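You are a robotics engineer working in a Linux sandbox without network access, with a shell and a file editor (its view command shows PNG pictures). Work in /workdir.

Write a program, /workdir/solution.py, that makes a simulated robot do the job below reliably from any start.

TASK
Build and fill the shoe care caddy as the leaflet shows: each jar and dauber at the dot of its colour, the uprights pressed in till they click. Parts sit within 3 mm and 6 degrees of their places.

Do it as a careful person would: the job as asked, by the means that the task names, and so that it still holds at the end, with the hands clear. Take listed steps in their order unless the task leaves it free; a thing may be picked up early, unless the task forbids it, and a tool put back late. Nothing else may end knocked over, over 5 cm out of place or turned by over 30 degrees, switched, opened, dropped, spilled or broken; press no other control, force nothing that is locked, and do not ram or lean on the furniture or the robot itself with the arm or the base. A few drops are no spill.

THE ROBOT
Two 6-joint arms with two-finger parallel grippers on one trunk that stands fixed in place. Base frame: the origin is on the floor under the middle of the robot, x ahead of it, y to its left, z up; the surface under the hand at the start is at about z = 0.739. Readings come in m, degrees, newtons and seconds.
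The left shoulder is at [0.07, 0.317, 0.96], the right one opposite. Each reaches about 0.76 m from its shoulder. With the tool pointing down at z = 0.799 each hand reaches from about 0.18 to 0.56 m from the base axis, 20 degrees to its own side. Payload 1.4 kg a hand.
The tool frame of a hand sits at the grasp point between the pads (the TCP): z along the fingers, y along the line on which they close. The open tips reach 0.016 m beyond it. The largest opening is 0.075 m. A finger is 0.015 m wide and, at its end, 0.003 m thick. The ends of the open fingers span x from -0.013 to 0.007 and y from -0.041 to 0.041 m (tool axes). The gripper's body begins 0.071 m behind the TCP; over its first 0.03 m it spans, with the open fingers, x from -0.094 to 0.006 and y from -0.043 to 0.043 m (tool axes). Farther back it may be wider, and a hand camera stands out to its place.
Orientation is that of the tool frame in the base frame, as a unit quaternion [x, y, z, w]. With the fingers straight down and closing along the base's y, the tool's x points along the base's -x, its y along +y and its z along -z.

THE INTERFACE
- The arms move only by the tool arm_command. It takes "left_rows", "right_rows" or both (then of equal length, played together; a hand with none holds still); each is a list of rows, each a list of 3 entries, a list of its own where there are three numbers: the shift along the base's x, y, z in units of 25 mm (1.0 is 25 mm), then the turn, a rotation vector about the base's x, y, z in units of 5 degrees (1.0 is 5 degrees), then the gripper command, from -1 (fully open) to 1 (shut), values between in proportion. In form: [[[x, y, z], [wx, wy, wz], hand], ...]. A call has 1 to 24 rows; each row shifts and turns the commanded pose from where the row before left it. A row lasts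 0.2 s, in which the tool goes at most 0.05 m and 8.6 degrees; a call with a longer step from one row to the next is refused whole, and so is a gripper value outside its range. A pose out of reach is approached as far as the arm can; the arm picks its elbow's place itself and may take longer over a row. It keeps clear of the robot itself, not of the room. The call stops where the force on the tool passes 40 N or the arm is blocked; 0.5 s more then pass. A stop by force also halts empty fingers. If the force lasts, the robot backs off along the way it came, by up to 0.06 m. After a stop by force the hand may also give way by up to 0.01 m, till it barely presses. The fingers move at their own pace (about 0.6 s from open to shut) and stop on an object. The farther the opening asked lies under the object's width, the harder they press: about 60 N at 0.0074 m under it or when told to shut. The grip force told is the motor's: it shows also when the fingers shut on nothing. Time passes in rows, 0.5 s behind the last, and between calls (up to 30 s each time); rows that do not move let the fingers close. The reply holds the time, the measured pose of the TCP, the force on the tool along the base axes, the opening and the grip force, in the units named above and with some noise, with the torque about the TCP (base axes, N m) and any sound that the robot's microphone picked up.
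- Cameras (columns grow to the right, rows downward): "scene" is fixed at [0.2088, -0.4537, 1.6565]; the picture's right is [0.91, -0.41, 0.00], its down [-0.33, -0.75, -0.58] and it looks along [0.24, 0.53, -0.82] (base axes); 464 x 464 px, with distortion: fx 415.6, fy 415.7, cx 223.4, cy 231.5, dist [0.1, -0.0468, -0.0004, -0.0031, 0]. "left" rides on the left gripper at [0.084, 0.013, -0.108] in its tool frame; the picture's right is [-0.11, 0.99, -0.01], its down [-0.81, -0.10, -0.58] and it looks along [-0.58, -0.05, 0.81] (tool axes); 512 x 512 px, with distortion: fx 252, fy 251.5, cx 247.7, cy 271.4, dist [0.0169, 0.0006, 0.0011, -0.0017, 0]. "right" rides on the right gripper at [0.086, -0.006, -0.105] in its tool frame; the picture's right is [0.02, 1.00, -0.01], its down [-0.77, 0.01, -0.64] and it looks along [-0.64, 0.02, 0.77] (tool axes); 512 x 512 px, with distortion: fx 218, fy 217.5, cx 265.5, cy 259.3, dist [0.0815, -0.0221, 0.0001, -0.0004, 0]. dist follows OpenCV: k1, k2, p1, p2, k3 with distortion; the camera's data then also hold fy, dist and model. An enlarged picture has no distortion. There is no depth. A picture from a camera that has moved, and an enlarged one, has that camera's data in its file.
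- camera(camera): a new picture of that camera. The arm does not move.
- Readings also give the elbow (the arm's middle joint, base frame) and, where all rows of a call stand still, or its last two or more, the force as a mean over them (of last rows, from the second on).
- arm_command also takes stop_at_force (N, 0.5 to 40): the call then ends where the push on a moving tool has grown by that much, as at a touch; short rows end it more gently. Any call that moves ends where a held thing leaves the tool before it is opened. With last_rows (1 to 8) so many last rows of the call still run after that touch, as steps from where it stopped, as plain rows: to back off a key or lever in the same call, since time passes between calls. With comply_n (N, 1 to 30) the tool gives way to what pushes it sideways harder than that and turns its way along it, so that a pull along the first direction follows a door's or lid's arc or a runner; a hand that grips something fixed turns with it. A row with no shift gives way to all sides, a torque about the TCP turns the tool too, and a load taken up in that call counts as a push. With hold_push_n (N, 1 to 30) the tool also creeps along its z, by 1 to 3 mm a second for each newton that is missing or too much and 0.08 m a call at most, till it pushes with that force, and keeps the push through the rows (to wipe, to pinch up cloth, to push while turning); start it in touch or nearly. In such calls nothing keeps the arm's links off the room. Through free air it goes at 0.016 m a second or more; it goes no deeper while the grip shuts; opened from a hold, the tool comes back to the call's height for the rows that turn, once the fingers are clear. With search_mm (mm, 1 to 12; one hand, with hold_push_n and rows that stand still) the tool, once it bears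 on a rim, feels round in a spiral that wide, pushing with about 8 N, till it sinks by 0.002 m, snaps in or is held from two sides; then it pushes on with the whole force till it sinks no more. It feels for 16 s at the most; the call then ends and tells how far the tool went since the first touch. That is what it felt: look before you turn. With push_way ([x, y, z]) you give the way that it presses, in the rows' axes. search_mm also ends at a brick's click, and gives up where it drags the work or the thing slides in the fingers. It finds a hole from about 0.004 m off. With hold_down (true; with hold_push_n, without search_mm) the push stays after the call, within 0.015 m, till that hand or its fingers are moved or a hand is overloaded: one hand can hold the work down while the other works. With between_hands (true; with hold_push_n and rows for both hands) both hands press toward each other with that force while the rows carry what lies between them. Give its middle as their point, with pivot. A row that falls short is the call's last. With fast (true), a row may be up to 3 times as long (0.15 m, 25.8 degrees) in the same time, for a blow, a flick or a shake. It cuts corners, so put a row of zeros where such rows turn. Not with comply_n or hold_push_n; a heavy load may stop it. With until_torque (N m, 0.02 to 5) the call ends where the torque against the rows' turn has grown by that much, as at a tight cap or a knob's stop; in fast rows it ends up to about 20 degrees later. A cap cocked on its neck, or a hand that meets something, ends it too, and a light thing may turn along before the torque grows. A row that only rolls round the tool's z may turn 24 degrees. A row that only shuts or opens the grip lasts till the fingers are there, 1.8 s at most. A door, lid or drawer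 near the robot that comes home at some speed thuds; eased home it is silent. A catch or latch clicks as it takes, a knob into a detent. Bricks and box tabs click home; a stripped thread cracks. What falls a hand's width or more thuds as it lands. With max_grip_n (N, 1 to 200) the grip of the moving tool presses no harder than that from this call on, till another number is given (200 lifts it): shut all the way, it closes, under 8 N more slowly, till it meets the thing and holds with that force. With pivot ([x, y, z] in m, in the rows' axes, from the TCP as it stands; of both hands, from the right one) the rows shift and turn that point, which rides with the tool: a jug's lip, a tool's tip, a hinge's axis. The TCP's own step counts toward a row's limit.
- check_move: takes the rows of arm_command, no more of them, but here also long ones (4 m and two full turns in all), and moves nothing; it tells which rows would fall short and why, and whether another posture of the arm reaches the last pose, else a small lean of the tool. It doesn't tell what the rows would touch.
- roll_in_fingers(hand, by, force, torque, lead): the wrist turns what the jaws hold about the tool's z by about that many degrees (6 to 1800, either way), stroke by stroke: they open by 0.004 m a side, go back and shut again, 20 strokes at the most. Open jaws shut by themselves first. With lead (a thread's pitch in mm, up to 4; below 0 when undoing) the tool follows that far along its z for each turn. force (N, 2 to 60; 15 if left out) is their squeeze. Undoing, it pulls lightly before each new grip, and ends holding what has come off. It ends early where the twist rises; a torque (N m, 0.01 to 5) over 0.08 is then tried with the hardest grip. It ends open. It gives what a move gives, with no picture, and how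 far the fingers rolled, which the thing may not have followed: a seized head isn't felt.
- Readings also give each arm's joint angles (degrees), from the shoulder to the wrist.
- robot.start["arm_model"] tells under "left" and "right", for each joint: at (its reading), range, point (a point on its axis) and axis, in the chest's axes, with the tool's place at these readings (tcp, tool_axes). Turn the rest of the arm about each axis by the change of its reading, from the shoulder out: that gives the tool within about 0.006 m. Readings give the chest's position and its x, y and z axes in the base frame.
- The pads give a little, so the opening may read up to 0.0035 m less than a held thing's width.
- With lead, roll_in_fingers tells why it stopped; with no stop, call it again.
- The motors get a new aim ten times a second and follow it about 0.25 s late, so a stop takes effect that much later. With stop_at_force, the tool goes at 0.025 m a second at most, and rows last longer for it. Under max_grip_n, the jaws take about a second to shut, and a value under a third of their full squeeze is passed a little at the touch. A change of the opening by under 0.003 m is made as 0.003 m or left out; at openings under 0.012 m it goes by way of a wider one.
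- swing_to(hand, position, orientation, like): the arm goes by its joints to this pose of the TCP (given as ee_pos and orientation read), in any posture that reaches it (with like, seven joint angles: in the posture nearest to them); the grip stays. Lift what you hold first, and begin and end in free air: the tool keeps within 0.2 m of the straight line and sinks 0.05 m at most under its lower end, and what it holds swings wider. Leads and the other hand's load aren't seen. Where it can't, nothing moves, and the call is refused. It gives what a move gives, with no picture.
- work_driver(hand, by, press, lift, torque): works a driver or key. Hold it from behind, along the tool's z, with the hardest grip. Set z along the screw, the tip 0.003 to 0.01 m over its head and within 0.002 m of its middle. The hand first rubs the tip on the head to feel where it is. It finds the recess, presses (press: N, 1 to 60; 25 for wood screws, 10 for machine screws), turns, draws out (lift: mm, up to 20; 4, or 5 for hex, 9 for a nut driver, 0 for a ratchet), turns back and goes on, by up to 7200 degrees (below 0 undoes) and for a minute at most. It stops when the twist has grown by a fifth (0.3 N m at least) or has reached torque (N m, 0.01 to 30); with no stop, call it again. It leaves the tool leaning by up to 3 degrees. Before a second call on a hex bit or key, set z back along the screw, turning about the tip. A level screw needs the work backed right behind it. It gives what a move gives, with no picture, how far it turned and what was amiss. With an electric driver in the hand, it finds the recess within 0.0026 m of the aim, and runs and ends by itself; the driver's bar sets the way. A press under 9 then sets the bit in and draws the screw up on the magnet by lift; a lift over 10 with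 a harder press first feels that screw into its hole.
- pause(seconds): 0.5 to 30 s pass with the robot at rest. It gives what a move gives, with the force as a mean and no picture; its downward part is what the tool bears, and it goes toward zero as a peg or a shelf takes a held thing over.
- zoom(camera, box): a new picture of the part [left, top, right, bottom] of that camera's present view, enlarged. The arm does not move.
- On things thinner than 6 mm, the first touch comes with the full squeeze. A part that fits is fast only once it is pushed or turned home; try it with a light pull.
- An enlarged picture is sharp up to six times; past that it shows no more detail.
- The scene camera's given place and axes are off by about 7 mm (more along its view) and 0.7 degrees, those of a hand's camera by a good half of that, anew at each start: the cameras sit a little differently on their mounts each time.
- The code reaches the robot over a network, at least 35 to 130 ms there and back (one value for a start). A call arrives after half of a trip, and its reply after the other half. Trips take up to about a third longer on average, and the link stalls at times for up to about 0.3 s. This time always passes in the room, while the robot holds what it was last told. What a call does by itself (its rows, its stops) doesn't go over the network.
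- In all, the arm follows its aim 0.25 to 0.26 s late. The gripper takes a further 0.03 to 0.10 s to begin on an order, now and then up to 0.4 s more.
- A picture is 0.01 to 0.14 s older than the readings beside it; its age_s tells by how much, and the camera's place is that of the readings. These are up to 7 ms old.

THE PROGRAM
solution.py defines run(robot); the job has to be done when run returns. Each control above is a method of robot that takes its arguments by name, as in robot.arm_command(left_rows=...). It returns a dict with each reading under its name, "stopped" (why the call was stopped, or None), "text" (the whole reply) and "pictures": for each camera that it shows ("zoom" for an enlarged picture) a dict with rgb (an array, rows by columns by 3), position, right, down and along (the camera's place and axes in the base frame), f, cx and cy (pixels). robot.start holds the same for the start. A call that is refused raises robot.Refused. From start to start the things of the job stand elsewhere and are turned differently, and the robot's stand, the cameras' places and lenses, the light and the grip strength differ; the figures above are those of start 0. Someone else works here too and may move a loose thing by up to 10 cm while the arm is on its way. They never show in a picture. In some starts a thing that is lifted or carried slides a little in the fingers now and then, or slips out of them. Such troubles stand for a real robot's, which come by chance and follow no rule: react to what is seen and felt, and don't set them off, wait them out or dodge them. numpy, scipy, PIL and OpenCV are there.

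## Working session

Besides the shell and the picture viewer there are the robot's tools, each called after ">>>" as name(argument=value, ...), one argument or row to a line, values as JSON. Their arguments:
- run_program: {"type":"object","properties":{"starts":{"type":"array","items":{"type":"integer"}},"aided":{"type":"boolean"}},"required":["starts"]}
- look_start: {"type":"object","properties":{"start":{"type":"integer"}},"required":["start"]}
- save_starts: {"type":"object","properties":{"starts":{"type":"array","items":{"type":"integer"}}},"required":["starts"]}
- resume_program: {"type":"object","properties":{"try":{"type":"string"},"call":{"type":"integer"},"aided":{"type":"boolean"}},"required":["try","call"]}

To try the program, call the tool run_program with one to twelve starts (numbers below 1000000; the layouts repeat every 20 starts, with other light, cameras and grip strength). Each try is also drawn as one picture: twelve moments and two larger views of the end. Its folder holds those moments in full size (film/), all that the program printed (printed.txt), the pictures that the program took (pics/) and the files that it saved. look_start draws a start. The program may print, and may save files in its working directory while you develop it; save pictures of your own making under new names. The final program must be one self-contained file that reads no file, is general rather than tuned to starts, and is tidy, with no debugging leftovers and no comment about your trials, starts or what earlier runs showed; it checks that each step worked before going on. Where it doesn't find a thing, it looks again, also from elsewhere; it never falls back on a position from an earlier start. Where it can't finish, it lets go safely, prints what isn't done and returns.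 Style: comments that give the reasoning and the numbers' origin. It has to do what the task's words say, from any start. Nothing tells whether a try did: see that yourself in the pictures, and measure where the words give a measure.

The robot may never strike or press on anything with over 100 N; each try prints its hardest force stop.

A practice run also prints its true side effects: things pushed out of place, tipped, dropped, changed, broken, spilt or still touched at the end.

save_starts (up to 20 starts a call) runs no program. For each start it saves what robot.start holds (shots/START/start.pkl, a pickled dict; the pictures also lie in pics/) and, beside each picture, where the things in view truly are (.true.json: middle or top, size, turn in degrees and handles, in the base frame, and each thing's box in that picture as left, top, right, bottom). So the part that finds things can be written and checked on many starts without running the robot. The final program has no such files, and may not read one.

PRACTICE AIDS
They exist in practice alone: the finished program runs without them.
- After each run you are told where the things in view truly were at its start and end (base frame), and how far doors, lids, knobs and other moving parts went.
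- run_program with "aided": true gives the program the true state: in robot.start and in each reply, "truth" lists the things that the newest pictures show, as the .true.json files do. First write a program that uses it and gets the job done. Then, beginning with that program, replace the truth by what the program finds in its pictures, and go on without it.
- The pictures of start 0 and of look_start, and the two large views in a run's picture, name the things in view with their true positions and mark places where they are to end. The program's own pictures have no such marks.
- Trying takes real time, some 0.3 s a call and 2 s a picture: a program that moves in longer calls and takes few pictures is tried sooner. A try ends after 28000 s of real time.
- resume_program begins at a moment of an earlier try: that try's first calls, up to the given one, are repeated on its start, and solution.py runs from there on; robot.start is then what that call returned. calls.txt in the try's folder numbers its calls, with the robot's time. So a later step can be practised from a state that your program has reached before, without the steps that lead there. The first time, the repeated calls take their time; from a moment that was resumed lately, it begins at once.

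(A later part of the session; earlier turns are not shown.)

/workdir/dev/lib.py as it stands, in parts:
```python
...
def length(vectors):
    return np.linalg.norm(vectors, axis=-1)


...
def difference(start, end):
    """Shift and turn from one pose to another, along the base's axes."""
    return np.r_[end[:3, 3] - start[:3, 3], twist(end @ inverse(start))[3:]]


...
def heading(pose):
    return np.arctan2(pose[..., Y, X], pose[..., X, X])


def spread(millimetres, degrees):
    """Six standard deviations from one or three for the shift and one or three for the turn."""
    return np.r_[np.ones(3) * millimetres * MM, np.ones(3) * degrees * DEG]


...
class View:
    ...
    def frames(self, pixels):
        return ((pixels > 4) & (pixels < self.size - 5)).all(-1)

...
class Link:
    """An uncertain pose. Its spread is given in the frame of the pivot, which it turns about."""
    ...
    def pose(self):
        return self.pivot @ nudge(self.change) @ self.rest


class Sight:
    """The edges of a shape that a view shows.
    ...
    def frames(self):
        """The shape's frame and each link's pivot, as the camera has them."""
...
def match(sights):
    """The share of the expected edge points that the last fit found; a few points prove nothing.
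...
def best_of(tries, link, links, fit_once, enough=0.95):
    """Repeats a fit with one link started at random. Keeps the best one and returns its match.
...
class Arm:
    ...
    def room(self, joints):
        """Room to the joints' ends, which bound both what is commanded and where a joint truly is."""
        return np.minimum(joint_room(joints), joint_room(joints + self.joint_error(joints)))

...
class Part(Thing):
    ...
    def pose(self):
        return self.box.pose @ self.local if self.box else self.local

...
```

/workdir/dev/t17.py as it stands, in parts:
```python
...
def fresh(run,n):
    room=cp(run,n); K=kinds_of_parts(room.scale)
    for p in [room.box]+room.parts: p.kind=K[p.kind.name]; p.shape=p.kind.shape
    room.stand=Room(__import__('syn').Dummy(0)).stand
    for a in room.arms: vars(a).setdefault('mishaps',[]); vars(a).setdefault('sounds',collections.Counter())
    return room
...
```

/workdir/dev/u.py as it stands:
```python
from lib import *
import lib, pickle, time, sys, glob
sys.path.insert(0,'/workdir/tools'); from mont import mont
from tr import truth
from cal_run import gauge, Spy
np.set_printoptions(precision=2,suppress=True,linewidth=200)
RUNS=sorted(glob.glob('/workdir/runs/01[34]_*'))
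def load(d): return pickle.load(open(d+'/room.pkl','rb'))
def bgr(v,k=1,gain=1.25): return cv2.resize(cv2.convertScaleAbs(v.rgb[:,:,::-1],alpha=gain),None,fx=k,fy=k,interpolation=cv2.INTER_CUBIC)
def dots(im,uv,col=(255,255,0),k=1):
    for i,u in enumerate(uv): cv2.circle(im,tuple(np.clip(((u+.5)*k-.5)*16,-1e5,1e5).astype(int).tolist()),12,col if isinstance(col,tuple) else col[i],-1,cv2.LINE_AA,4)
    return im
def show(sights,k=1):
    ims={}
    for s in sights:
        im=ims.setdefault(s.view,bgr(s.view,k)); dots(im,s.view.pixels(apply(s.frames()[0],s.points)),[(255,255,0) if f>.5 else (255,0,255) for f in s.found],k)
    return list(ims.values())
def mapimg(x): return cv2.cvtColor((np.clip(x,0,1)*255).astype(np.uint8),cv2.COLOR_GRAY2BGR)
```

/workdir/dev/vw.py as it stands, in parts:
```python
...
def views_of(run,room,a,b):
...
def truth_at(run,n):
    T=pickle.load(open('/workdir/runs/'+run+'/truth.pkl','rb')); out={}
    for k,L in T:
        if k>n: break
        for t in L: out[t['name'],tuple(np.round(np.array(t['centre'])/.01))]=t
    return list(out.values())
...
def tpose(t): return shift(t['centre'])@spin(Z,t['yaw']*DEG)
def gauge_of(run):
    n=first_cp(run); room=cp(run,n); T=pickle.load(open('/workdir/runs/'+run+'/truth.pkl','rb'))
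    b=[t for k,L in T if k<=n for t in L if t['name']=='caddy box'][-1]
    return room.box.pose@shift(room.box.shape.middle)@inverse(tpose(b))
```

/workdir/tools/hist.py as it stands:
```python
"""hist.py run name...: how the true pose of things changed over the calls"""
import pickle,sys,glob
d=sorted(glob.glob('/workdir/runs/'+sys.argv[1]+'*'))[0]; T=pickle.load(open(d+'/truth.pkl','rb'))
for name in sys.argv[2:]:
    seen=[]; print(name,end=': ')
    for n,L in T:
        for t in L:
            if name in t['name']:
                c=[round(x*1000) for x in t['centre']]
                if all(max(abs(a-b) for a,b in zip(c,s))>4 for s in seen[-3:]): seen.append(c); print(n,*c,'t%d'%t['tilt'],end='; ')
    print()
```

```bash
cd /workdir && cat dev/drv.py tools/L tools/P dev/vw.py dev/t17.py dev/t32.py dev/mv.py; grep -n "^def \|^class \|    def " src/20_shapes.py src/55_calibrate.py
```

```text
"""development driver: logging, checkpoints, overlays, score from the truth"""
import lib, pickle, time, traceback, os, re, sys, gzip
from lib import *
sys.path.insert(0,'/workdir/tools'); from mont import mont
np.set_printoptions(precision=2,suppress=True,linewidth=200)
CFG=eval(open('/workdir/dev/cfg.txt').read())
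class Spy:
    def __init__(s,robot,n=0): s.robot=robot; s.start=robot.start; s.Refused=robot.Refused; s.n=n; s.last=None
    def call(s,n,k):
        r=getattr(s.robot,n)(**k); s.n+=1; s.last=r
        if r.get('truth'): TRUTH.append((s.n,r['truth']))
        extra=[l for l in r['text'].split('\n') if 'hear' in l or 'sound' in l]
        if r.get('stopped') or extra: print('!!',s.n,r.get('stopped') or '',*extra)
        return r
    def __getattr__(s,n):
        if n.startswith('__'): raise AttributeError(n)
        return lambda **k: s.call(n,k)
    def __getstate__(s): return dict(n=s.n)
def overlay(sights,name):
    from u import show
    mont(show(sights),name,2)
def wrap(owner,name,after):
    f=getattr(owner,name)
    def g(*a,**k):
        try: return f(*a,**k)
        finally: after(*a)
    setattr(owner,name,g)
def hook():
    def looked(f,*a):
        if not hasattr(f,'seat'): return
        t=twist(inverse(f.seat)@f.arm.tool@f.part.in_hand)/spread(1,1)
        print('  %d'%SPY[0].n,'off %.1f %.1f %.1f rot %.1f %.1f %.1f'%tuple(t),'push %.0f %.0f %.0f'%tuple(f.push()*1000),'m',*['%d'%(100*s.found.mean()) if len(s.found) else '-' for s in LAST[::-1]])
    wrap(lib.Fitting,'look',looked)
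    wrap(lib.Watch,'add',lambda w,*a: overlay(LAST,'w%04d.jpg'%SPY[0].n))
    def fitted(s,*a): LAST[:]=s
    wrap(lib,'fit',fitted)
    wrap(lib,'fit_resting',lambda room,part,views,*a: len(views)<4 and overlay(LAST,'r%04d.jpg'%SPY[0].n))
    wrap(lib.Arm,'play',lambda a,aims: MOVES.append((SPY[0].n,a.name,len(aims),solve_joints(shift(a.shoulder),a.aim),solve_joints(shift(a.shoulder),a.stated_tool),a.joints,SPY[0].last.get(a.name+'_wrist_force'),a.held and a.held.name,a.width)))
LAST=[];MOVES=[];TRUTH=[];SPY=[]
def save(room,tag):
    n=SPY[0].n; print('CHECKPOINT',n,tag,'cpu %.0f'%time.process_time()); pickle.dump(room,gzip.open('cp%d.pkl'%n,'wb',1))
def resume():
    room=pickle.load(gzip.open('/workdir/runs/%s/cp%d.pkl'%CFG['resume'],'rb')); K=kinds_of_parts(room.scale)
    for a in room.arms: a.robot=SPY[0]
    for p in [room.box]+room.parts:
        p.kind=K[p.kind.name]; p.shape=p.kind.shape
    return room
def run(robot):
    hook(); out=sys.stdout; sys.stdout=open('log.txt','w',buffering=1); SPY[:]=[Spy(robot,CFG['resume'][1] if CFG.get('resume') else 0)]
    try:
        step=lib.advance_part
        lib.advance_part=lambda room,part: (save(room,part.name),step(room,part))
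        if CFG.get('resume'): room=resume(); lib.Room.__init__=lambda s,r: vars(s).update(vars(room)); lib.get_ready=lib.place_box=lambda room: None
        if CFG.get('only'):
            b=lib.build
            def build(room):
                for p in room.parts: p.done=not any(k in p.name for k in CFG['only'])
                b(room)
            lib.build=build
        lib.run(SPY[0])
    except Exception: print('CRASH',repr(sys.exception()),[(f.name,f.lineno) for f in traceback.extract_tb(sys.exception().__traceback__) if f.name!='g'])
    for c in ('scene','left','right'): SPY[0].camera(camera=c)
    sys.stdout=out; pickle.dump(MOVES,open('moves.pkl','wb')); pickle.dump(TRUTH,open('truth.pkl','wb'))
#!/usr/bin/env python3
"""L run : outline of the logs of runs with this prefix;  L run a b : all lines of calls a..b"""
import sys,glob,re,os
for d in sorted(glob.glob('/workdir/runs/'+sys.argv[1]+'*')):
    L=open(d+'/log.txt').read().splitlines(); n=0; out=[]
    if len(sys.argv)>2:
        for l in L:
            m=re.match(r'(?:  |CHECKPOINT |!! )(\d+)',l); n=int(m[1]) if m else n
            if int(sys.argv[2])<=n<=int(sys.argv[3]): print(re.sub(' +',' ',l))
        continue
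    for l in L:
        w=l.split(); l=re.sub(' +',' ',l)
        if l.startswith(' ') or w[0] in('GRASP',) or l.endswith('heard: snap'): continue
        if w[0]=='CLOSE':
            e=float(re.search(r' ([\d.]+) \[',l)[1]); out.append('.' if e>.78 else '(%s%d)'%(''.join(x[:2] for x in l[6:].split(' 0')[0].split()),e*100))
        elif w[0]=='CHECKPOINT': out.append('|%s%s'%(w[1],w[-3][:2]))
        elif w[0]=='PLAN': out.append(w[2][0].upper()+w[1]+('' if w[3]=='False' else 'via'))
        elif w[0]=='LAST':
            if float(w[2])<.8: out.append('(%s)'%l)
        elif w[0]=='SEATED':
            v=[float(x) for x in re.search(r'\[(.*)\]',l)[1].split()]
            if float(w[1])<.7 or max(map(abs,v[:3]))>1.4: out.append('(%s)'%l)
        else: out.append('{%s}'%l.replace('Trouble: the ','').replace('stopped in ','')[:260 if 'CRASH' in l else 64])
    text=' '.join(out).replace('. ','.').replace('Trouble: there is no way to bring the','noway')
    if not os.environ.get('ALL'): text=re.sub(r'\|\d+\w\w [LR][0-3]\.\d (?=\|)','',text)
    print(d[14:],text[:int(os.environ.get('N',800))])
    if os.path.exists(d+'/truth.pkl'): sys.stdout.flush(); os.system('python /workdir/tools/score.py %s | cut -d" " -f2-'%d[14:])
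#!/usr/bin/env python3
"""P run scale cols n...: montage of the pictures (or wN / rN overlays, or fN film frames) of these calls"""
import sys,glob,cv2
sys.path.insert(0,'/workdir/tools'); from mont import mont
d=glob.glob('/workdir/runs/'+sys.argv[1])[0]; calls=[l.split() for l in open(d+'/calls.txt')]
pics=[int(c[0]) for c in calls if c[0].isdigit() and c[-1] in('zoom','camera')]
ims=[]
for a in sys.argv[4:]:
    if a[0] in 'wr': f=min(glob.glob(d+'/%s[0-9]*.jpg'%a[0]),key=lambda f:abs(int(f[-8:-4])-int(a[1:])))
    elif a[0]=='f': f=sorted(glob.glob(d+'/film/*'))[int(a[1:])]
    else: f=min(glob.glob(d+'/pics/*.png'),key=lambda f:abs(int(f.split('/')[-1].split('_')[0])-int(a)))
    ims.append(cv2.putText(cv2.imread(f),f.split('/')[-1][:5],(4,24),0,.8,(0,255,255),2))
mont(ims,'/workdir/tmp/a.png',int(sys.argv[3]),float(sys.argv[2]))
"""views_of(run, room, a, b): the views of calls a..b, rebuilt from pics and moves"""
from mv import *
import json
def views_of(run,room,a,b):
    d='/workdir/runs/'+run; calls=[l.split() for l in open(d+'/calls.txt')]
    zs=[int(c[0]) for c in calls if c[0].isdigit() and c[-1]=='zoom']
    fs=sorted(glob.glob(d+'/pics/*_zoom.png'),key=lambda f:int(f.split('/')[-1].split('_')[0]))
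    M=pickle.load(open(d+'/moves.pkl','rb')); out=[]
    for n,f in zip(zs,fs):
        if not a<=n<=b: continue
        p=json.load(open(f[:-3]+'json')); p['rgb']=cv2.imread(f)[:,:,::-1].copy()
        for arm in room.arms:
            m=[m for m in M if m[0]<=n and m[1]==arm.name][-1]; arm.joints=m[5]; arm.width=m[8]; arm.stated_tool=arm.stated(m[4]); arm.aim=arm.stated(m[3])
        arm=min(room.arms,key=lambda arm:length((arm.stated_tool@arm.stated_mount)[:3,3]-p['position']))
        v=View(p,arm); v.call=n; out.append(v)
    import collections
    C=collections.Counter((v.focal,*v.centre) for v in out)
    for v in out: v.wide=C[(v.focal,*v.centre)]>2 and v.focal>300
    return out
def truth_at(run,n):
    T=pickle.load(open('/workdir/runs/'+run+'/truth.pkl','rb')); out={}
    for k,L in T:
        if k>n: break
        for t in L: out[t['name'],tuple(np.round(np.array(t['centre'])/.01))]=t
    return list(out.values())
def first_cp(run): return min(int(f.split('cp')[-1][:-4]) for f in glob.glob(f'/workdir/runs/{run}/cp*.pkl'))
def tpose(t): return shift(t['centre'])@spin(Z,t['yaw']*DEG)
def gauge_of(run):
    n=first_cp(run); room=cp(run,n); T=pickle.load(open('/workdir/runs/'+run+'/truth.pkl','rb'))
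    b=[t for k,L in T if k<=n for t in L if t['name']=='caddy box'][-1]
    return room.box.pose@shift(room.box.shape.middle)@inverse(tpose(b))
from vw import *
def fresh(run,n):
    room=cp(run,n); K=kinds_of_parts(room.scale)
    for p in [room.box]+room.parts: p.kind=K[p.kind.name]; p.shape=p.kind.shape
    room.stand=Room(__import__('syn').Dummy(0)).stand
    for a in room.arms: vars(a).setdefault('mishaps',[]); vars(a).setdefault('sounds',collections.Counter())
    return room
if __name__=='__main__':
  for run,n in (('021_start3',665),('021_start3',706),('021_start2',640)):
    room=fresh(run,n); p=room.parts[3]; c,leg=plan_carry(room,p); print(c,leg.arm.name,p.box is not None,leg.end is not None)
from t18 import *
def why(room,p,grips,top=4):
  for arm in room.arms:
    tools=(p.pose@p.kind.turns)[:,None]@grips['taking']; tools=tools.reshape(-1,4,4); op=np.tile(grips['opening'],len(p.kind.turns))
    T=np.stack([tools,tools@BACKED_OFF]); J=arm.joints_for(T); ok=arm.room(J).min(0)>2*DEG
    if not ok.any(): continue
    J=J[:,ok]; B=arm.balls(J,np.broadcast_to(op[ok],J.shape[:-1])); tools=tools[ok]
    wall=(-beyond(room.walls,B)-B[...,3]).min(-1).min(0); things=gap_to_things(B,room.things([p])).min(0)
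    w=room.walls; room.walls=np.array([[1,0,-9.]]); cl=room.gap_to_room(B).min(0); room.walls=w
    G=np.c_[wall,things,cl]*1000
    for i in np.argsort(-G.min(1))[:top]: print(p.name,arm.name,'wall,things,clutter',G[i],'lean %d'%(np.arccos(-tools[i,2,2])/DEG),(J[0,i]/DEG).round())
if __name__=='__main__':
  run='025_start12'; room=fresh(run,197); V=[v for v in views_of(run,room,0,197) if v.wide]
  ov=Overview(room,V); find_walls(room,ov); map_clutter(room,ov)
  for p in room.parts:
    if p.kind.name=='jar':
        print(p.name,'to wall',-beyond(room.walls,p.middle)); why(room,p,p.kind.grips,1); why(room,p,p.kind.holds,2); t=time.time(); d=plan_draw(room,p); print(plan_carry(room,p)[0],d and (d.arm.name,d.grip['cost'],(d.end-d.start)[:2,3]),time.time()-t)
  cv2.imwrite('/workdir/tmp/a.png',cv2.resize(plan(room),None,fx=1.5,fy=1.5))
"""mv.py run [a b]: moves of these calls, or those where the lead first grew large"""
from u import *
import gzip
def cp(run,n):
    f=max((f for f in glob.glob(f'/workdir/runs/{run}/cp*.pkl') if int(f.split('cp')[-1][:-4])<=n),key=lambda f:int(f.split('cp')[-1][:-4]),default=None) or min(glob.glob(f'/workdir/runs/{run}/cp*.pkl'),key=len)
    return pickle.load(gzip.open(f))
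if __name__=='__main__':
  for d in sorted(glob.glob('/workdir/runs/'+sys.argv[1]+'*')):
    run=d[14:]; M=pickle.load(open(d+'/moves.pkl','rb')); J={}; last=-99; room=cp(run,9999); print(run)
    for m in M:
        J[m[1]]=m[5]; lead=(m[3]-m[4])/DEG; big=abs(lead[:3]).max()>3.5
        if (int(sys.argv[2])<=m[0]<=int(sys.argv[3])) if len(sys.argv)>2 else big and m[0]-last>25:
            a=room.arms[m[1]=='right']; A=a.balls(m[5],m[8]); B=a.other.balls(J.get(a.other.name,a.other.joints),.01)
            D=length(A[:,None,:3]-B[:,:3])-A[:,None,3]-B[:,3]; i=np.array(cheapest(D))-HAND_COUNT; S=room.stand.distance(A[:,:3])-A[:,3]; S[HAND_COUNT:HAND_COUNT+3]=9
            print(m[0],m[1][0],m[2],'q',*(m[5]/DEG).astype(int),'lead',*lead.round().astype(int),'F%.0f'%length(np.array(m[6])),m[7] or '','arms %d'%(D.min()*1000),*i,'stand %d'%(S.min()*1000),S.argmin()-HAND_COUNT,'tcp',*(a.frames(m[5])[-1][:3,3]*1000).astype(int))
        if big: last=m[0]
src/20_shapes.py:9:class Piece:
src/20_shapes.py:12:    def __init__(self, solids, edges):
src/20_shapes.py:17:    def painted(self, paint):
src/20_shapes.py:22:def blocks(added, removed=()):
src/20_shapes.py:58:def convex(points):
src/20_shapes.py:67:def circle(centre, radius, axis=Z):
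src/20_shapes.py:71:def turned(*profile):
src/20_shapes.py:76:def ring(centre, radius, axis=Z):
src/20_shapes.py:82:class Shape:
src/20_shapes.py:85:    def __init__(self, scale, *pieces):
src/20_shapes.py:108:    def distances(self, points):
src/20_shapes.py:113:    def crossed(self, eye, points, margin):
src/20_shapes.py:122:    def edges_seen_from(self, eye):
src/55_calibrate.py:5:def tint(rgb):
src/55_calibrate.py:11:def lookouts(room, arm, count=3000):
src/55_calibrate.py:21:def in_clear_view(arm, cameras, points):
src/55_calibrate.py:29:def go_and_view(room, arm, points, but=(), eyes=(), other=None):
src/55_calibrate.py:59:def fit_box(room, view, pose, sigma, tolerance):
src/55_calibrate.py:72:def box_guesses(room, view):
src/55_calibrate.py:91:def spot_box(room, view):
src/55_calibrate.py:107:def find_box(room, arm, hint):
src/55_calibrate.py:126:def solve_calibration(room, records):
src/55_calibrate.py:130:    def misses(values):
src/55_calibrate.py:149:def calibrate(room, views_per_arm=10):
src/55_calibrate.py:195:def survey(room, views, count):
src/55_calibrate.py:202:    def detail(arm, cameras):
src/55_calibrate.py:206:    def unhidden(cameras):
```

```bash
cd /workdir && tools/L 027_start14 894 1050 | cut -c1-150; python dev/mv.py 027_start14 975 1000; tools/P 027_start14 0.5 3 r899 r935 r1300 f8 f9 f10
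```

```text
CHECKPOINT 894 bar cpu 217
PLAN 7.0 right False
LAST LOOK 0.53 [-2.1 5. 2.1 0.3 -0.2 -0.3]
Trouble: the bar is not where it was.
CHECKPOINT 929 bar cpu 239
PLAN 6.9 right False
LAST LOOK 0.53 [-0.4 3.1 2.6 0.2 -0.2 -0.5]
Trouble: the bar is not where it was.
CLOSE brown dauber 0.91 [-1. -0. 0.]
CHECKPOINT 975 bar cpu 266
PLAN 7.0 right False
LAST LOOK 0.92 [ 7. 4.6 2.7 0.2 -0.3 0.3]
Trouble: something holds the right hand back.
CLOSE black dauber 0.95 [-1. 1. -0.]
CLOSE brown dauber 0.92 [ 1. -0. -0.]
CHECKPOINT 1047 bar cpu 293
PLAN 5.7 right False
LAST LOOK 0.93 [ 5.2 -1.4 -0.5 0. -0.1 0.3]
Trouble: something holds the right hand back.
027_start14
976 l 12 q -9 -11 12 77 0 0 lead 0 -1 1 0 0 0 F1  arms 406 -20 -18 stand 110 -11 tcp 272 258 1034
977 r 20 q 17 60 -32 33 2 88 lead 0 1 -1 1 0 0 F7  arms 345 -1 -20 stand 94 3 tcp 618 -77 811
978 r 3 q 18 61 -34 34 2 88 lead 0 1 -1 0 0 1 F1  arms 344 -1 -25 stand 95 3 tcp 618 -73 809
980 r 4 q 18 69 -43 35 3 88 lead 0 1 -1 1 0 1 F4  arms 355 5 -20 stand 106 3 tcp 635 -65 785
981 r 3 q 18 70 -46 36 2 89 lead 0 1 -1 1 0 0 F2  arms 354 5 -20 stand 109 3 tcp 638 -63 780
982 r 3 q 18 72 -48 36 3 89 lead 0 1 -2 1 0 0 F3  arms 356 5 -20 stand 111 3 tcp 642 -62 773
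983 r 3 q 18 73 -49 36 3 89 lead 0 1 -1 1 0 0 F1  arms 356 5 -20 stand 111 3 tcp 643 -62 773
984 r 3 q 18 73 -50 36 3 89 lead 0 1 0 1 0 0 F6  arms 356 5 -20 stand 111 3 tcp 644 -60 773
985 r 3 q 18 73 -49 35 3 89 lead 0 2 -1 2 0 0 F4  arms 357 5 -20 stand 111 3 tcp 645 -62 773
986 r 3 q 18 73 -50 36 3 89 lead 0 1 0 2 0 0 F2  arms 356 5 -20 stand 111 3 tcp 645 -61 773
987 r 3 q 18 73 -49 36 3 89 lead 0 2 0 2 -1 0 F4  arms 357 5 -20 stand 111 3 tcp 645 -62 773
988 r 3 q 18 73 -49 36 3 89 lead 0 2 -1 2 -1 0 F4  arms 356 5 -20 stand 111 3 tcp 644 -61 772
989 r 3 q 18 73 -49 35 3 89 lead 0 2 -1 3 -1 0 F4  arms 356 5 -20 stand 111 3 tcp 644 -61 773
990 r 1 q 18 72 -48 34 3 89 lead 0 1 -2 1 0 0 F6  arms 355 5 -20 stand 111 3 tcp 644 -60 773
991 r 1 q 18 72 -48 34 3 89 lead 0 0 1 0 0 0 F2  arms 356 5 -20 stand 111 3 tcp 647 -60 776
992 r 6 q 18 63 -36 34 3 89 lead 0 -1 0 0 0 0 F3  arms 347 -1 -25 stand 98 3 tcp 624 -69 805
993 r 20 q 10 -12 14 75 0 1 lead 0 1 -2 1 1 -1 F3  arms 407 -18 -20 stand 109 -9 tcp 262 -270 1022
994 l 9 q -39 -16 -5 82 5 -17 lead -1 0 0 0 0 -1 F2  arms 313 -20 9 stand 129 3 tcp 232 144 1135
998 l 28 q -70 -16 8 72 38 108 lead -1 0 0 0 0 0 F3  arms 239 11 7 stand 54 10 tcp 263 84 1156
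```

View /workdir/tmp/a.png

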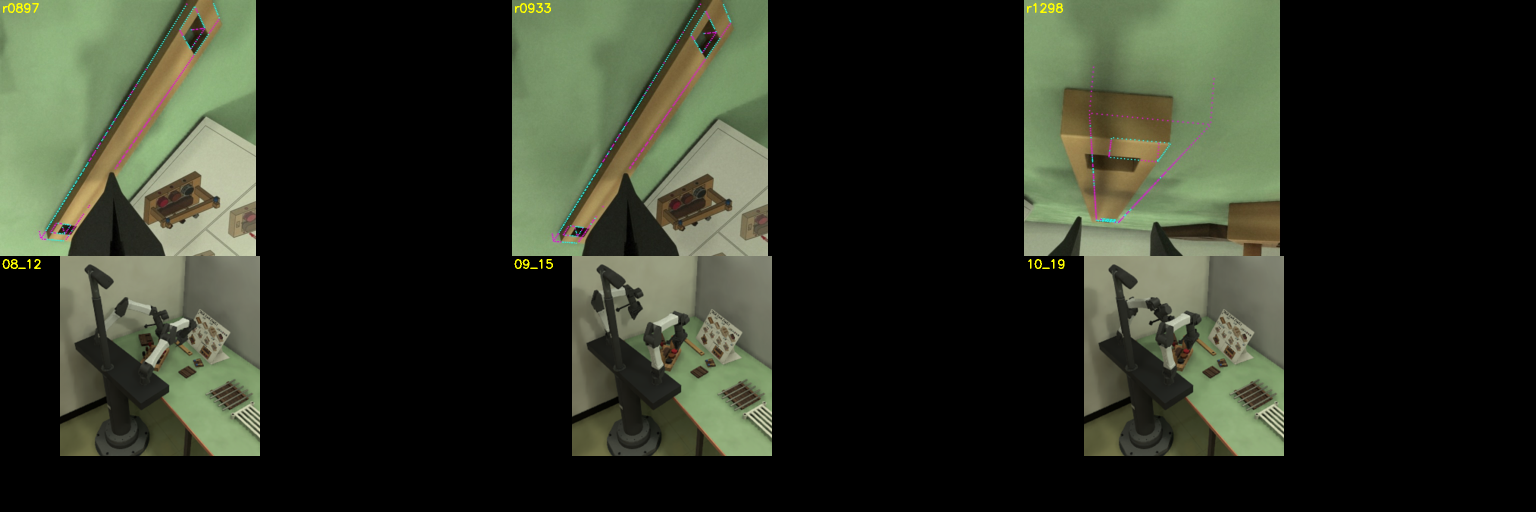

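```bash
cd /workdir && sed -n 100,221p src/55_calibrate.py; cat > dev/t33.py <<'E'
from t17 import *
run='027_start14'; room=fresh(run,894); bar=room.parts[12]; print(room.table,room.scale,bar.pose[:3,3],heading(bar.pose)/DEG)
G=gauge_of(run)
for t in truth_at(run,900):
    if 'bar' in t['name']: print(t['name'],(G@tpose(t))[:3,3],heading(G@tpose(t))/DEG, bar.middle)
for a in room.arms: print((a.calibration-USUAL_CALIBRATION)/CALIBRATION_SPREAD)
for v in views_of(run,room,894,1300):
    if v.wide or v.arm.name!='right' or length(v.pose[:3,3]-bar.middle)>.25: continue
    cam=Link(v.pose,spread(5,1)); link=Link(bar.pose,spread(.01,.01))
    def once():
        s=[Sight(v,bar.shape,cam,[link],[],room.table+MM)]; fit(s,3*MM); return match(s)
    e=best_of(20,cam,[cam,link],once)
    tool=v.arm.frames(v.postures[0][1])[-1]
    print(v.call,round(e,2),difference(v.pose,cam.pose)/spread(1,1),'tool',difference(tool,cam.pose@inverse(v.pose)@tool)[:3]*1000,(v.postures[0][1]/DEG).round())
E
cd dev && python t33.py
```

```text
                about = view.pose @ inverse(camera) @ spin(Z, np.pi)
                rival = fit_box(room, view, about, spread(40, 6), 6 * MM)
                if max(quality, rival[0]) > 0.7:
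                    return view.pose @ inverse(camera if quality > rival[0] else rival[1])
    return None


def find_box(room, arm, hint):
    """Looks towards the hint, then at ever wider places round it, till the hand sees the box."""
    joints, cameras = lookouts(room, arm)
    target = hint
    for attempt in range(14):
        around = circle(target, 0.2)
        downward = unit(cameras[:, :3, 3] - target)[:, Z]
        room.travel_to_best(arm, joints, in_clear_view(arm, cameras, around).mean(1) + downward
                            + RANDOM.uniform(0, 0.1, len(joints)))
        view = arm.zoom(arm.centre, arm.picture_size)
        pose = spot_box(room, view)
        if pose is not None:
            return pose
        guesses = box_guesses(room, view)
        target = (guesses[0][:3, 3] if guesses and attempt % 2 == 0 else
                  hint + RANDOM.uniform(-1, 1, 3) * (0.15, 0.35, 0))
    raise Trouble(f"the {arm.name} hand's camera does not find the box")


def solve_calibration(room, records):
    """Fits the arms' errors and the box to the records. Returns each record's miss in sigmas."""
    count = len(CALIBRATION_SPREAD)

    def misses(values):
        room.box.pose = shift(values[:3]) @ spin(Z, values[3])
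        room.scale = values[4]
        for arm, errors in zip(room.arms, values[5:].reshape(2, count)):
            arm.calibration = USUAL_CALIBRATION + errors * CALIBRATION_SPREAD
        rows = []
        for view, in_box, weights in records:
            # A picture cannot tell a large box from a near one, so the camera's distance scales.
            seen = room.box.pose @ shift((room.scale - 1) * in_box[:3, 3]) @ in_box
            expected = view.arm.true_camera(view.postures[0][1], view.stated_pose)
            rows.append(weights @ twist(inverse(seen) @ expected))
        return np.concatenate([*rows, values[5:], [(room.scale - 1) / 0.05, (values[Z] - 0.739) / 0.01]])

    start = np.r_[room.box.pose[:3, 3], heading(room.box.pose), room.scale,
                  np.ravel([(arm.calibration - USUAL_CALIBRATION) / CALIBRATION_SPREAD for arm in room.arms])]
    left_over = misses(least_squares(misses, start, x_scale="jac", max_nfev=8).x)
    return length(left_over[:6 * len(records)].reshape(-1, 6))


def calibrate(room, views_per_arm=10):
    """Calibrates both arms on the box. Returns the wide views that were taken on the way."""
    records, views = [], []
    room.box = Thing("box", box_shape(1.0))
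    for arm in room.arms:
        arm.calibration = USUAL_CALIBRATION
    for arm in room.arms:
        hint = np.array([0.42, 0, room.table]) if room.box.pose is None else room.box.pose[:3, 3]
        seen = find_box(room, arm, hint)
        if room.box.pose is None:
            room.box.pose = shift((*seen[:2, 3], room.table)) @ spin(Z, heading(seen))
        visited, wanted = [], len(records) + views_per_arm
        while len(records) < wanted:
            if len(visited) > 2 * views_per_arm:
                raise Trouble("the box is not where it was first seen")
            visited.append(arm.joints)
            view = arm.look_at(apply(seen, room.box.shape.corners), 0.02)
            quality, in_box, doubt = fit_box(room, view, seen, spread(30, 5), 10 * MM)
            if quality < 0.65 and (seen := spot_box(room, view)) is not None:
                quality, in_box, doubt = fit_box(room, view, seen, spread(30, 5), 2 * MM)
            if quality > 0.65:
                # Play in the gears, which no calibration takes up, adds to the picture's doubt.
                doubt = doubt + np.diag(spread(0.5, 0.12) ** 2)
                records.append((view, in_box, np.linalg.cholesky(np.linalg.inv(doubt)).T))
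                if solve_calibration(room, records).max() > 10:
                    raise Trouble("the views of the box do not agree")
            views += arm.look_round()

            # Next comes the posture least like those so far, of those that show most of the box.
            joints, cameras = lookouts(room, arm)
            shown = in_clear_view(arm, cameras, room.box.corners).mean(1)
            unlike = length((joints[:, None] - visited) * (1, 1, 1, 1.5, 1.5, 0.6)).min(1)
            near = length(cameras[:, :3, 3] - room.box.middle) < 0.6
            if len(records) < wanted:
                room.travel_to_best(arm, joints, unlike * np.minimum(shown, 0.9) ** 4 * (0.2 + near))
            # The model has the nominal size, so it shows as the true box does from nearer or farther.
            eye = (arm.tool @ arm.mount)[:3, 3]
            seen = shift((eye - room.box.pose[:3, 3]) * (1 - 1 / room.scale)) @ room.box.pose
        room.park(arm)
    room.table = room.box.pose[Z, 3]
    room.box.shape = box_shape(room.scale)
    for view in views:
        view.relocate()
    return views


def survey(room, views, count):
    """Adds wide views of the table round the box, each of what has been seen least so far."""
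    spots = grid(np.arange(0.05, 0.86, 0.04), np.arange(-0.8, 0.81, 0.04), [room.table + 0.02])
    reach = np.minimum(*[length((spots - arm.shoulder)[:, :2]) for arm in room.arms])
    spots = spots[(length(spots - room.box.middle) < 0.7) & (reach < 0.8)
                  & (beyond(room.table_edges, spots) < 0.12) & (room.stand.distance(spots) > 0.04)]

    def detail(arm, cameras):
        rays = cameras[:, None, :3, 3] - spots
        return in_clear_view(arm, cameras, spots) * unit(rays)[..., Z] * (0.4 / length(rays)) ** 2

    def unhidden(cameras):
        return np.array([in_sight(eye, spots, np.zeros((0, 4)), room.things()) for eye in cameras[:, :3, 3]])

    seen, counted = np.zeros(len(spots)), 0
    for arm in room.free_arms():
        room.park(arm.other)
        for _ in range(count):
            for view in views[counted::2]:
                seen += (detail(view.arm, view.pose[None]) * unhidden(view.pose[None]))[0]
            counted = len(views)
            joints, cameras = lookouts(room, arm)
            best = np.argsort(np.sqrt(detail(arm, cameras)) @ np.exp(-seen))[-60:]
            gains = np.sqrt(detail(arm, cameras[best]) * unhidden(cameras[best])) @ np.exp(-seen)
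            room.travel_to_best(arm, joints[best], gains)
            views += arm.look_round()
    return views
0.7374805620820077 0.9862528205823877 [ 0.64 -0.07  0.74] 80.65635469100371
handle bar [ 0.64 -0.07  0.74] -99.74245851066203 [ 0.64 -0.07  0.75]
[-0.96  0.06 -0.45 -0.51  0.01 -0.06 -0.01 -0.18 -0.46  0.11 -1.17 -0.32  0.53  0.31  0.37 -0.01  0.07 -0.02  1.68  0.51 -0.01 -0.04]
[-0.17  0.29  0.56  1.48 -0.67 -0.49 -0.65 -0.19  0.26  0.65  1.17  0.32 -0.5  -0.2  -0.37 -0.    0.27  0.63 -0.24  0.06  0.76  0.4 ]
897 0.91 [-5.31 -2.56 -2.1  -0.2   0.2  -0.26] tool [-5.89 -3.26 -2.2 ] [ 18.  60. -33.  33.   3.  88.]
933 0.92 [-6.68 -0.64 -2.12 -0.18  0.34 -0.02] tool [-7.28 -0.97 -2.44] [ 18.  61. -34.  34.   3.  89.]
979 0.91 [-5.66 -3.02 -2.36 -0.24  0.28 -0.31] tool [-6.44 -3.87 -2.52] [ 18.  61. -35.  34.   3.  89.]
1051 0.93 [-5.05 -4.14 -1.   -0.25  0.5  -0.25] tool [-5.45 -4.54 -1.38] [ 25.  61. -35.  34.   7. -84.]
1109 0.98 [-6.47 -1.87 -1.87 -0.05  0.24  0.1 ] tool [-6.88 -1.79 -2.28] [ 23.  61. -36.  29.   5. -28.]
1167 0.94 [-3.94 -3.22 -1.4  -0.22  0.44 -0.05] tool [-4.35 -3.53 -2.38] [ 22.  61. -35.  28.  -4.  35.]
1236 0.93 [ 2.23 -1.53 -0.62 -0.23 -0.08  0.25] tool [ 2.41 -1.25 -0.37] [16. 52. -9.  4.  8. 64.]
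1298 0.94 [-6.9  -4.99 -3.51 -0.05  0.38  0.08] tool [-7.1  -4.98 -3.72] [  7.  70. -44.  37.  51. -62.]
```

```bash
cd /workdir && tools/L 027_start3 752 900 | cut -c1-150; tools/L 027_start3 554 580; tools/L 027_start9 416 440;  tools/P 027_start3 0.4 2 w775 w890
```

```text
CHECKPOINT 752 brown dauber cpu 200
PLAN 1.6 left False
LAST LOOK 0.88 [-0.6 3.6 -0.7 -0.1 0.8 0. ]
GRASP 22.5 24.1
 774 off -4.8 0.6 52.4 rot -1.0 1.9 0.0 push 0 0 0 m 97 79 93 92
 782 off -2.7 -0.3 34.3 rot -0.1 1.8 0.0 push 1 1 6 m 69 80 93 93
 790 off 1.5 0.4 29.3 rot -0.1 -0.1 -0.0 push -1 0 6 m 77 78 91 92
 796 off 0.1 -0.3 28.3 rot -0.1 0.9 0.0 push -0 -0 9 m 61 81 92 93
 799 off -1.9 0.7 29.6 rot 0.3 1.4 -0.0 push 0 -0 -6 m 54 82 92 94
 802 off -4.1 -0.8 29.8 rot 0.1 1.9 -0.0 push 1 1 -5 m 46 74 91 92
 805 off 1.0 1.6 27.0 rot 0.3 -0.1 0.0 push 1 0 -8 m 51 77 93 93
 808 off -0.6 0.0 23.5 rot -0.0 0.7 0.0 push 2 -0 -9 m 55 77 91 93
 811 off -1.4 -0.0 18.3 rot -0.2 1.0 0.0 push 2 -1 -8 m 54 76 91 94
 814 off -2.0 -0.2 15.6 rot -0.1 1.4 0.0 push 3 -1 -9 m 51 78 90 94
 817 off -4.7 0.2 15.9 rot 0.1 2.9 -0.0 push 3 -1 -13 m 53 75 90 92
 820 off -5.4 0.6 14.1 rot 0.1 4.6 -0.0 push 2 -1 -11 m 56 73 90 94
 823 off -1.4 0.3 14.3 rot 0.1 2.0 -0.0 push 2 -1 -16 m 42 72 91 92
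 826 off -2.3 0.6 12.9 rot 0.0 3.4 -0.0 push 2 -2 -14 m 36 73 90 92
 829 off -1.7 0.5 13.8 rot 0.1 2.1 -0.0 push 0 -3 -18 m 37 66 91 93
 832 off -2.1 0.6 12.8 rot 0.2 3.8 -0.0 push -0 -3 -17 m 37 69 92 94
 835 off -2.0 1.1 13.9 rot 0.3 3.7 -0.0 push 0 -5 -22 m 38 67 91 93
 838 off -2.3 0.8 11.8 rot 0.2 5.0 -0.0 push -0 -5 -20 m 45 65 90 92
 841 off -1.1 1.4 12.8 rot 0.9 4.5 -0.0 push 16 -36 -59 m 45 67 87 91
 844 off -5.3 4.2 8.6 rot 1.4 6.3 -0.1 push 17 -37 -56 m 46 62 86 49
Trouble: the wrist cannot turn the brown dauber square as it sits in the hand.
CLOSE red dauber 0.91 [ 5. 1. -0.]
CHECKPOINT 867 brown dauber cpu 213
PLAN 1.2 left False
 873 off 0.8 1.2 35.4 rot 1.4 -6.6 0.1 push 0 0 0 m 85 87 93 93
Trouble: the wrist cannot turn the brown dauber square as it sits in the hand.
CHECKPOINT 895 brown dauber cpu 223
PLAN inf left False
Trouble: there is no way to bring the brown dauber to its place.
Trouble: there is no place to lay the brown dauber.
CHECKPOINT 554 red jar cpu 162
PLAN inf left False
LAST LOOK 0.99 [-0.3 -2.3 -1.7 0.1 0.4 -0.1]
GRASP 48.5 48.1
!! 575 stopped in row 3 (left hand): the held thing left the tool; the commanded pose is now the measured one
Trouble: the left arm was stopped: stopped in row 3 (left hand): the held thing left the tool; the commanded pose is now the measured one.
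CLOSE red jar 0.38 [-30. -1. -0.]
CLOSE black dauber 0.96 [-14. -1. -0.]
CLOSE brown dauber 0.95 [-10. -4. 0.]
CLOSE red dauber 0.87 [-23. 6. -0.]
CLOSE upright 0.95 [-11. 6. 6.]
CLOSE red jar 0.93 [-1. -0. 0.]
CHECKPOINT 416 black jar cpu 165
PLAN 8.0 left True
LAST LOOK 0.95 [ 0.5 0.1 -0.2 0. 0.1 0. ]
GRASP 49.4 51.0
!! 433 stopped in row 9 (left hand): the held thing left the tool; the commanded pose is now the measured one heard: thud
Trouble: the left arm was stopped: stopped in row 9 (left hand): the held thing left the tool; the commanded pose is now the measured one.
CLOSE black dauber 0.91 [ 1. -1. 0.]
CLOSE brown dauber 0.89 [ 1. -1. -0.]
CLOSE red dauber 0.91 [ 0. -1. -0.]
CLOSE black jar 0.9 [ 0. -2. 0.]
```

View /workdir/tmp/a.png

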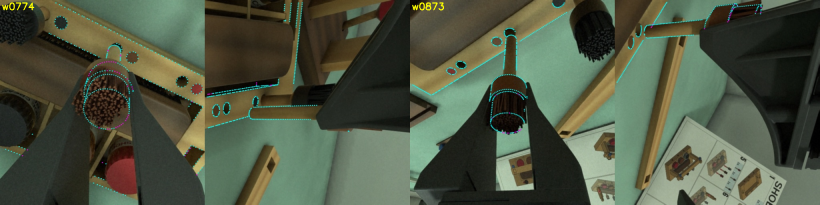

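```bash
cd /workdir && tools/P 027_start3 0.55 2 w790 w802 w820 w838; python dev/mv.py 027_start3 770 850 | cut -d' ' -f1-19,26- | awk 'NR%3==0'
```

```text
771 l 3 q -48 56 -40 66 12 107 lead 0 1 -1 0 0 0 F1 brown 61 3 tcp 475 -40 872
776 l 3 q -47 55 -34 60 10 107 lead 0 0 -1 1 0 0 F5 brown 59 3 tcp 472 -37 847
779 l 3 q -47 55 -35 61 10 107 lead 0 0 -1 0 0 0 F2 brown 58 3 tcp 473 -39 854
784 l 3 q -47 56 -36 61 8 108 lead 0 1 -1 0 0 0 F5 brown 60 3 tcp 472 -39 847
787 l 3 q -47 56 -36 62 8 108 lead 0 1 -1 0 0 0 F1 brown 60 3 tcp 472 -39 848
792 l 3 q -47 56 -36 62 9 108 lead 0 0 0 0 0 0 F3 brown 60 3 tcp 473 -38 847
797 l 3 q -46 56 -36 61 8 108 lead 0 1 0 0 0 0 F7 brown 59 3 tcp 475 -37 848
806 l 3 q -46 57 -36 62 7 108 lead 0 1 -1 0 -1 0 F3 brown 61 3 tcp 475 -37 841
815 l 3 q -45 58 -38 62 5 109 lead 0 1 0 0 -1 1 F3 brown 63 3 tcp 478 -36 831
824 l 23 q -44 61 -43 66 0 111 lead 0 1 0 0 -1 0 F3 brown 69 3 tcp 476 -38 826
833 l 3 q -42 66 -54 74 -5 113 lead 1 3 -2 1 -1 0 F4 brown 80 3 tcp 479 -39 824
842 l 23 q -40 74 -69 83 -10 116 lead 1 5 2 4 0 -1 F11 brown 91 3 tcp 483 -39 817
848 l 27 q -10 -11 12 77 0 0 lead 0 0 1 -1 0 0 F1 brown 111 -11 tcp 267 268 1030
```

View /workdir/tmp/a.png

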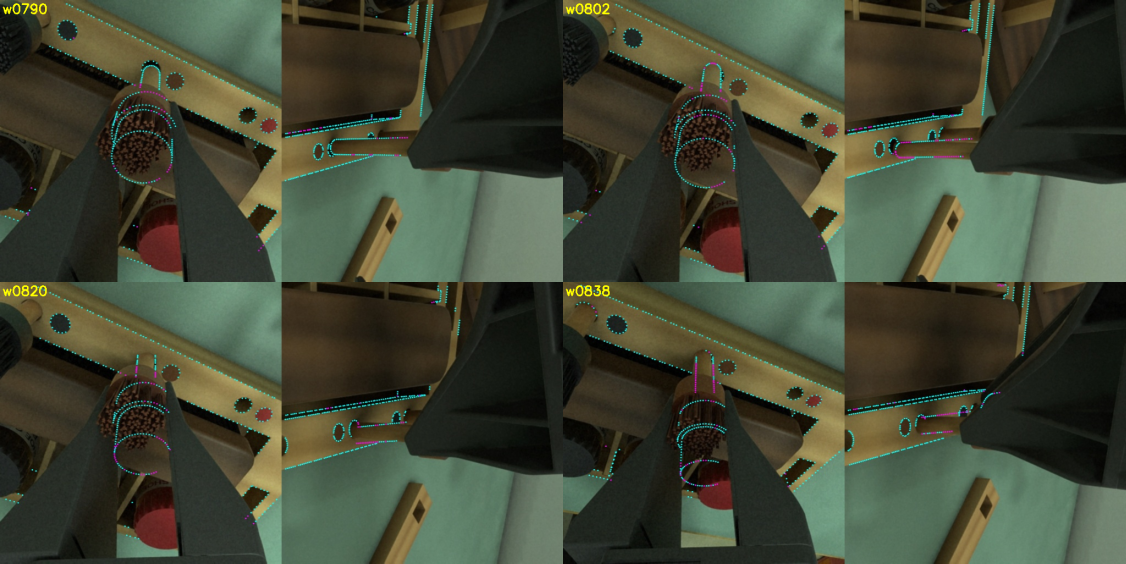

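```bash
cd /workdir && tools/P 027_start3 0.8 1 w774 w782; python tools/hist.py 027_start3 'brown dauber' | tail -22 | cut -c1-100
```

```text
brown dauber: 
```

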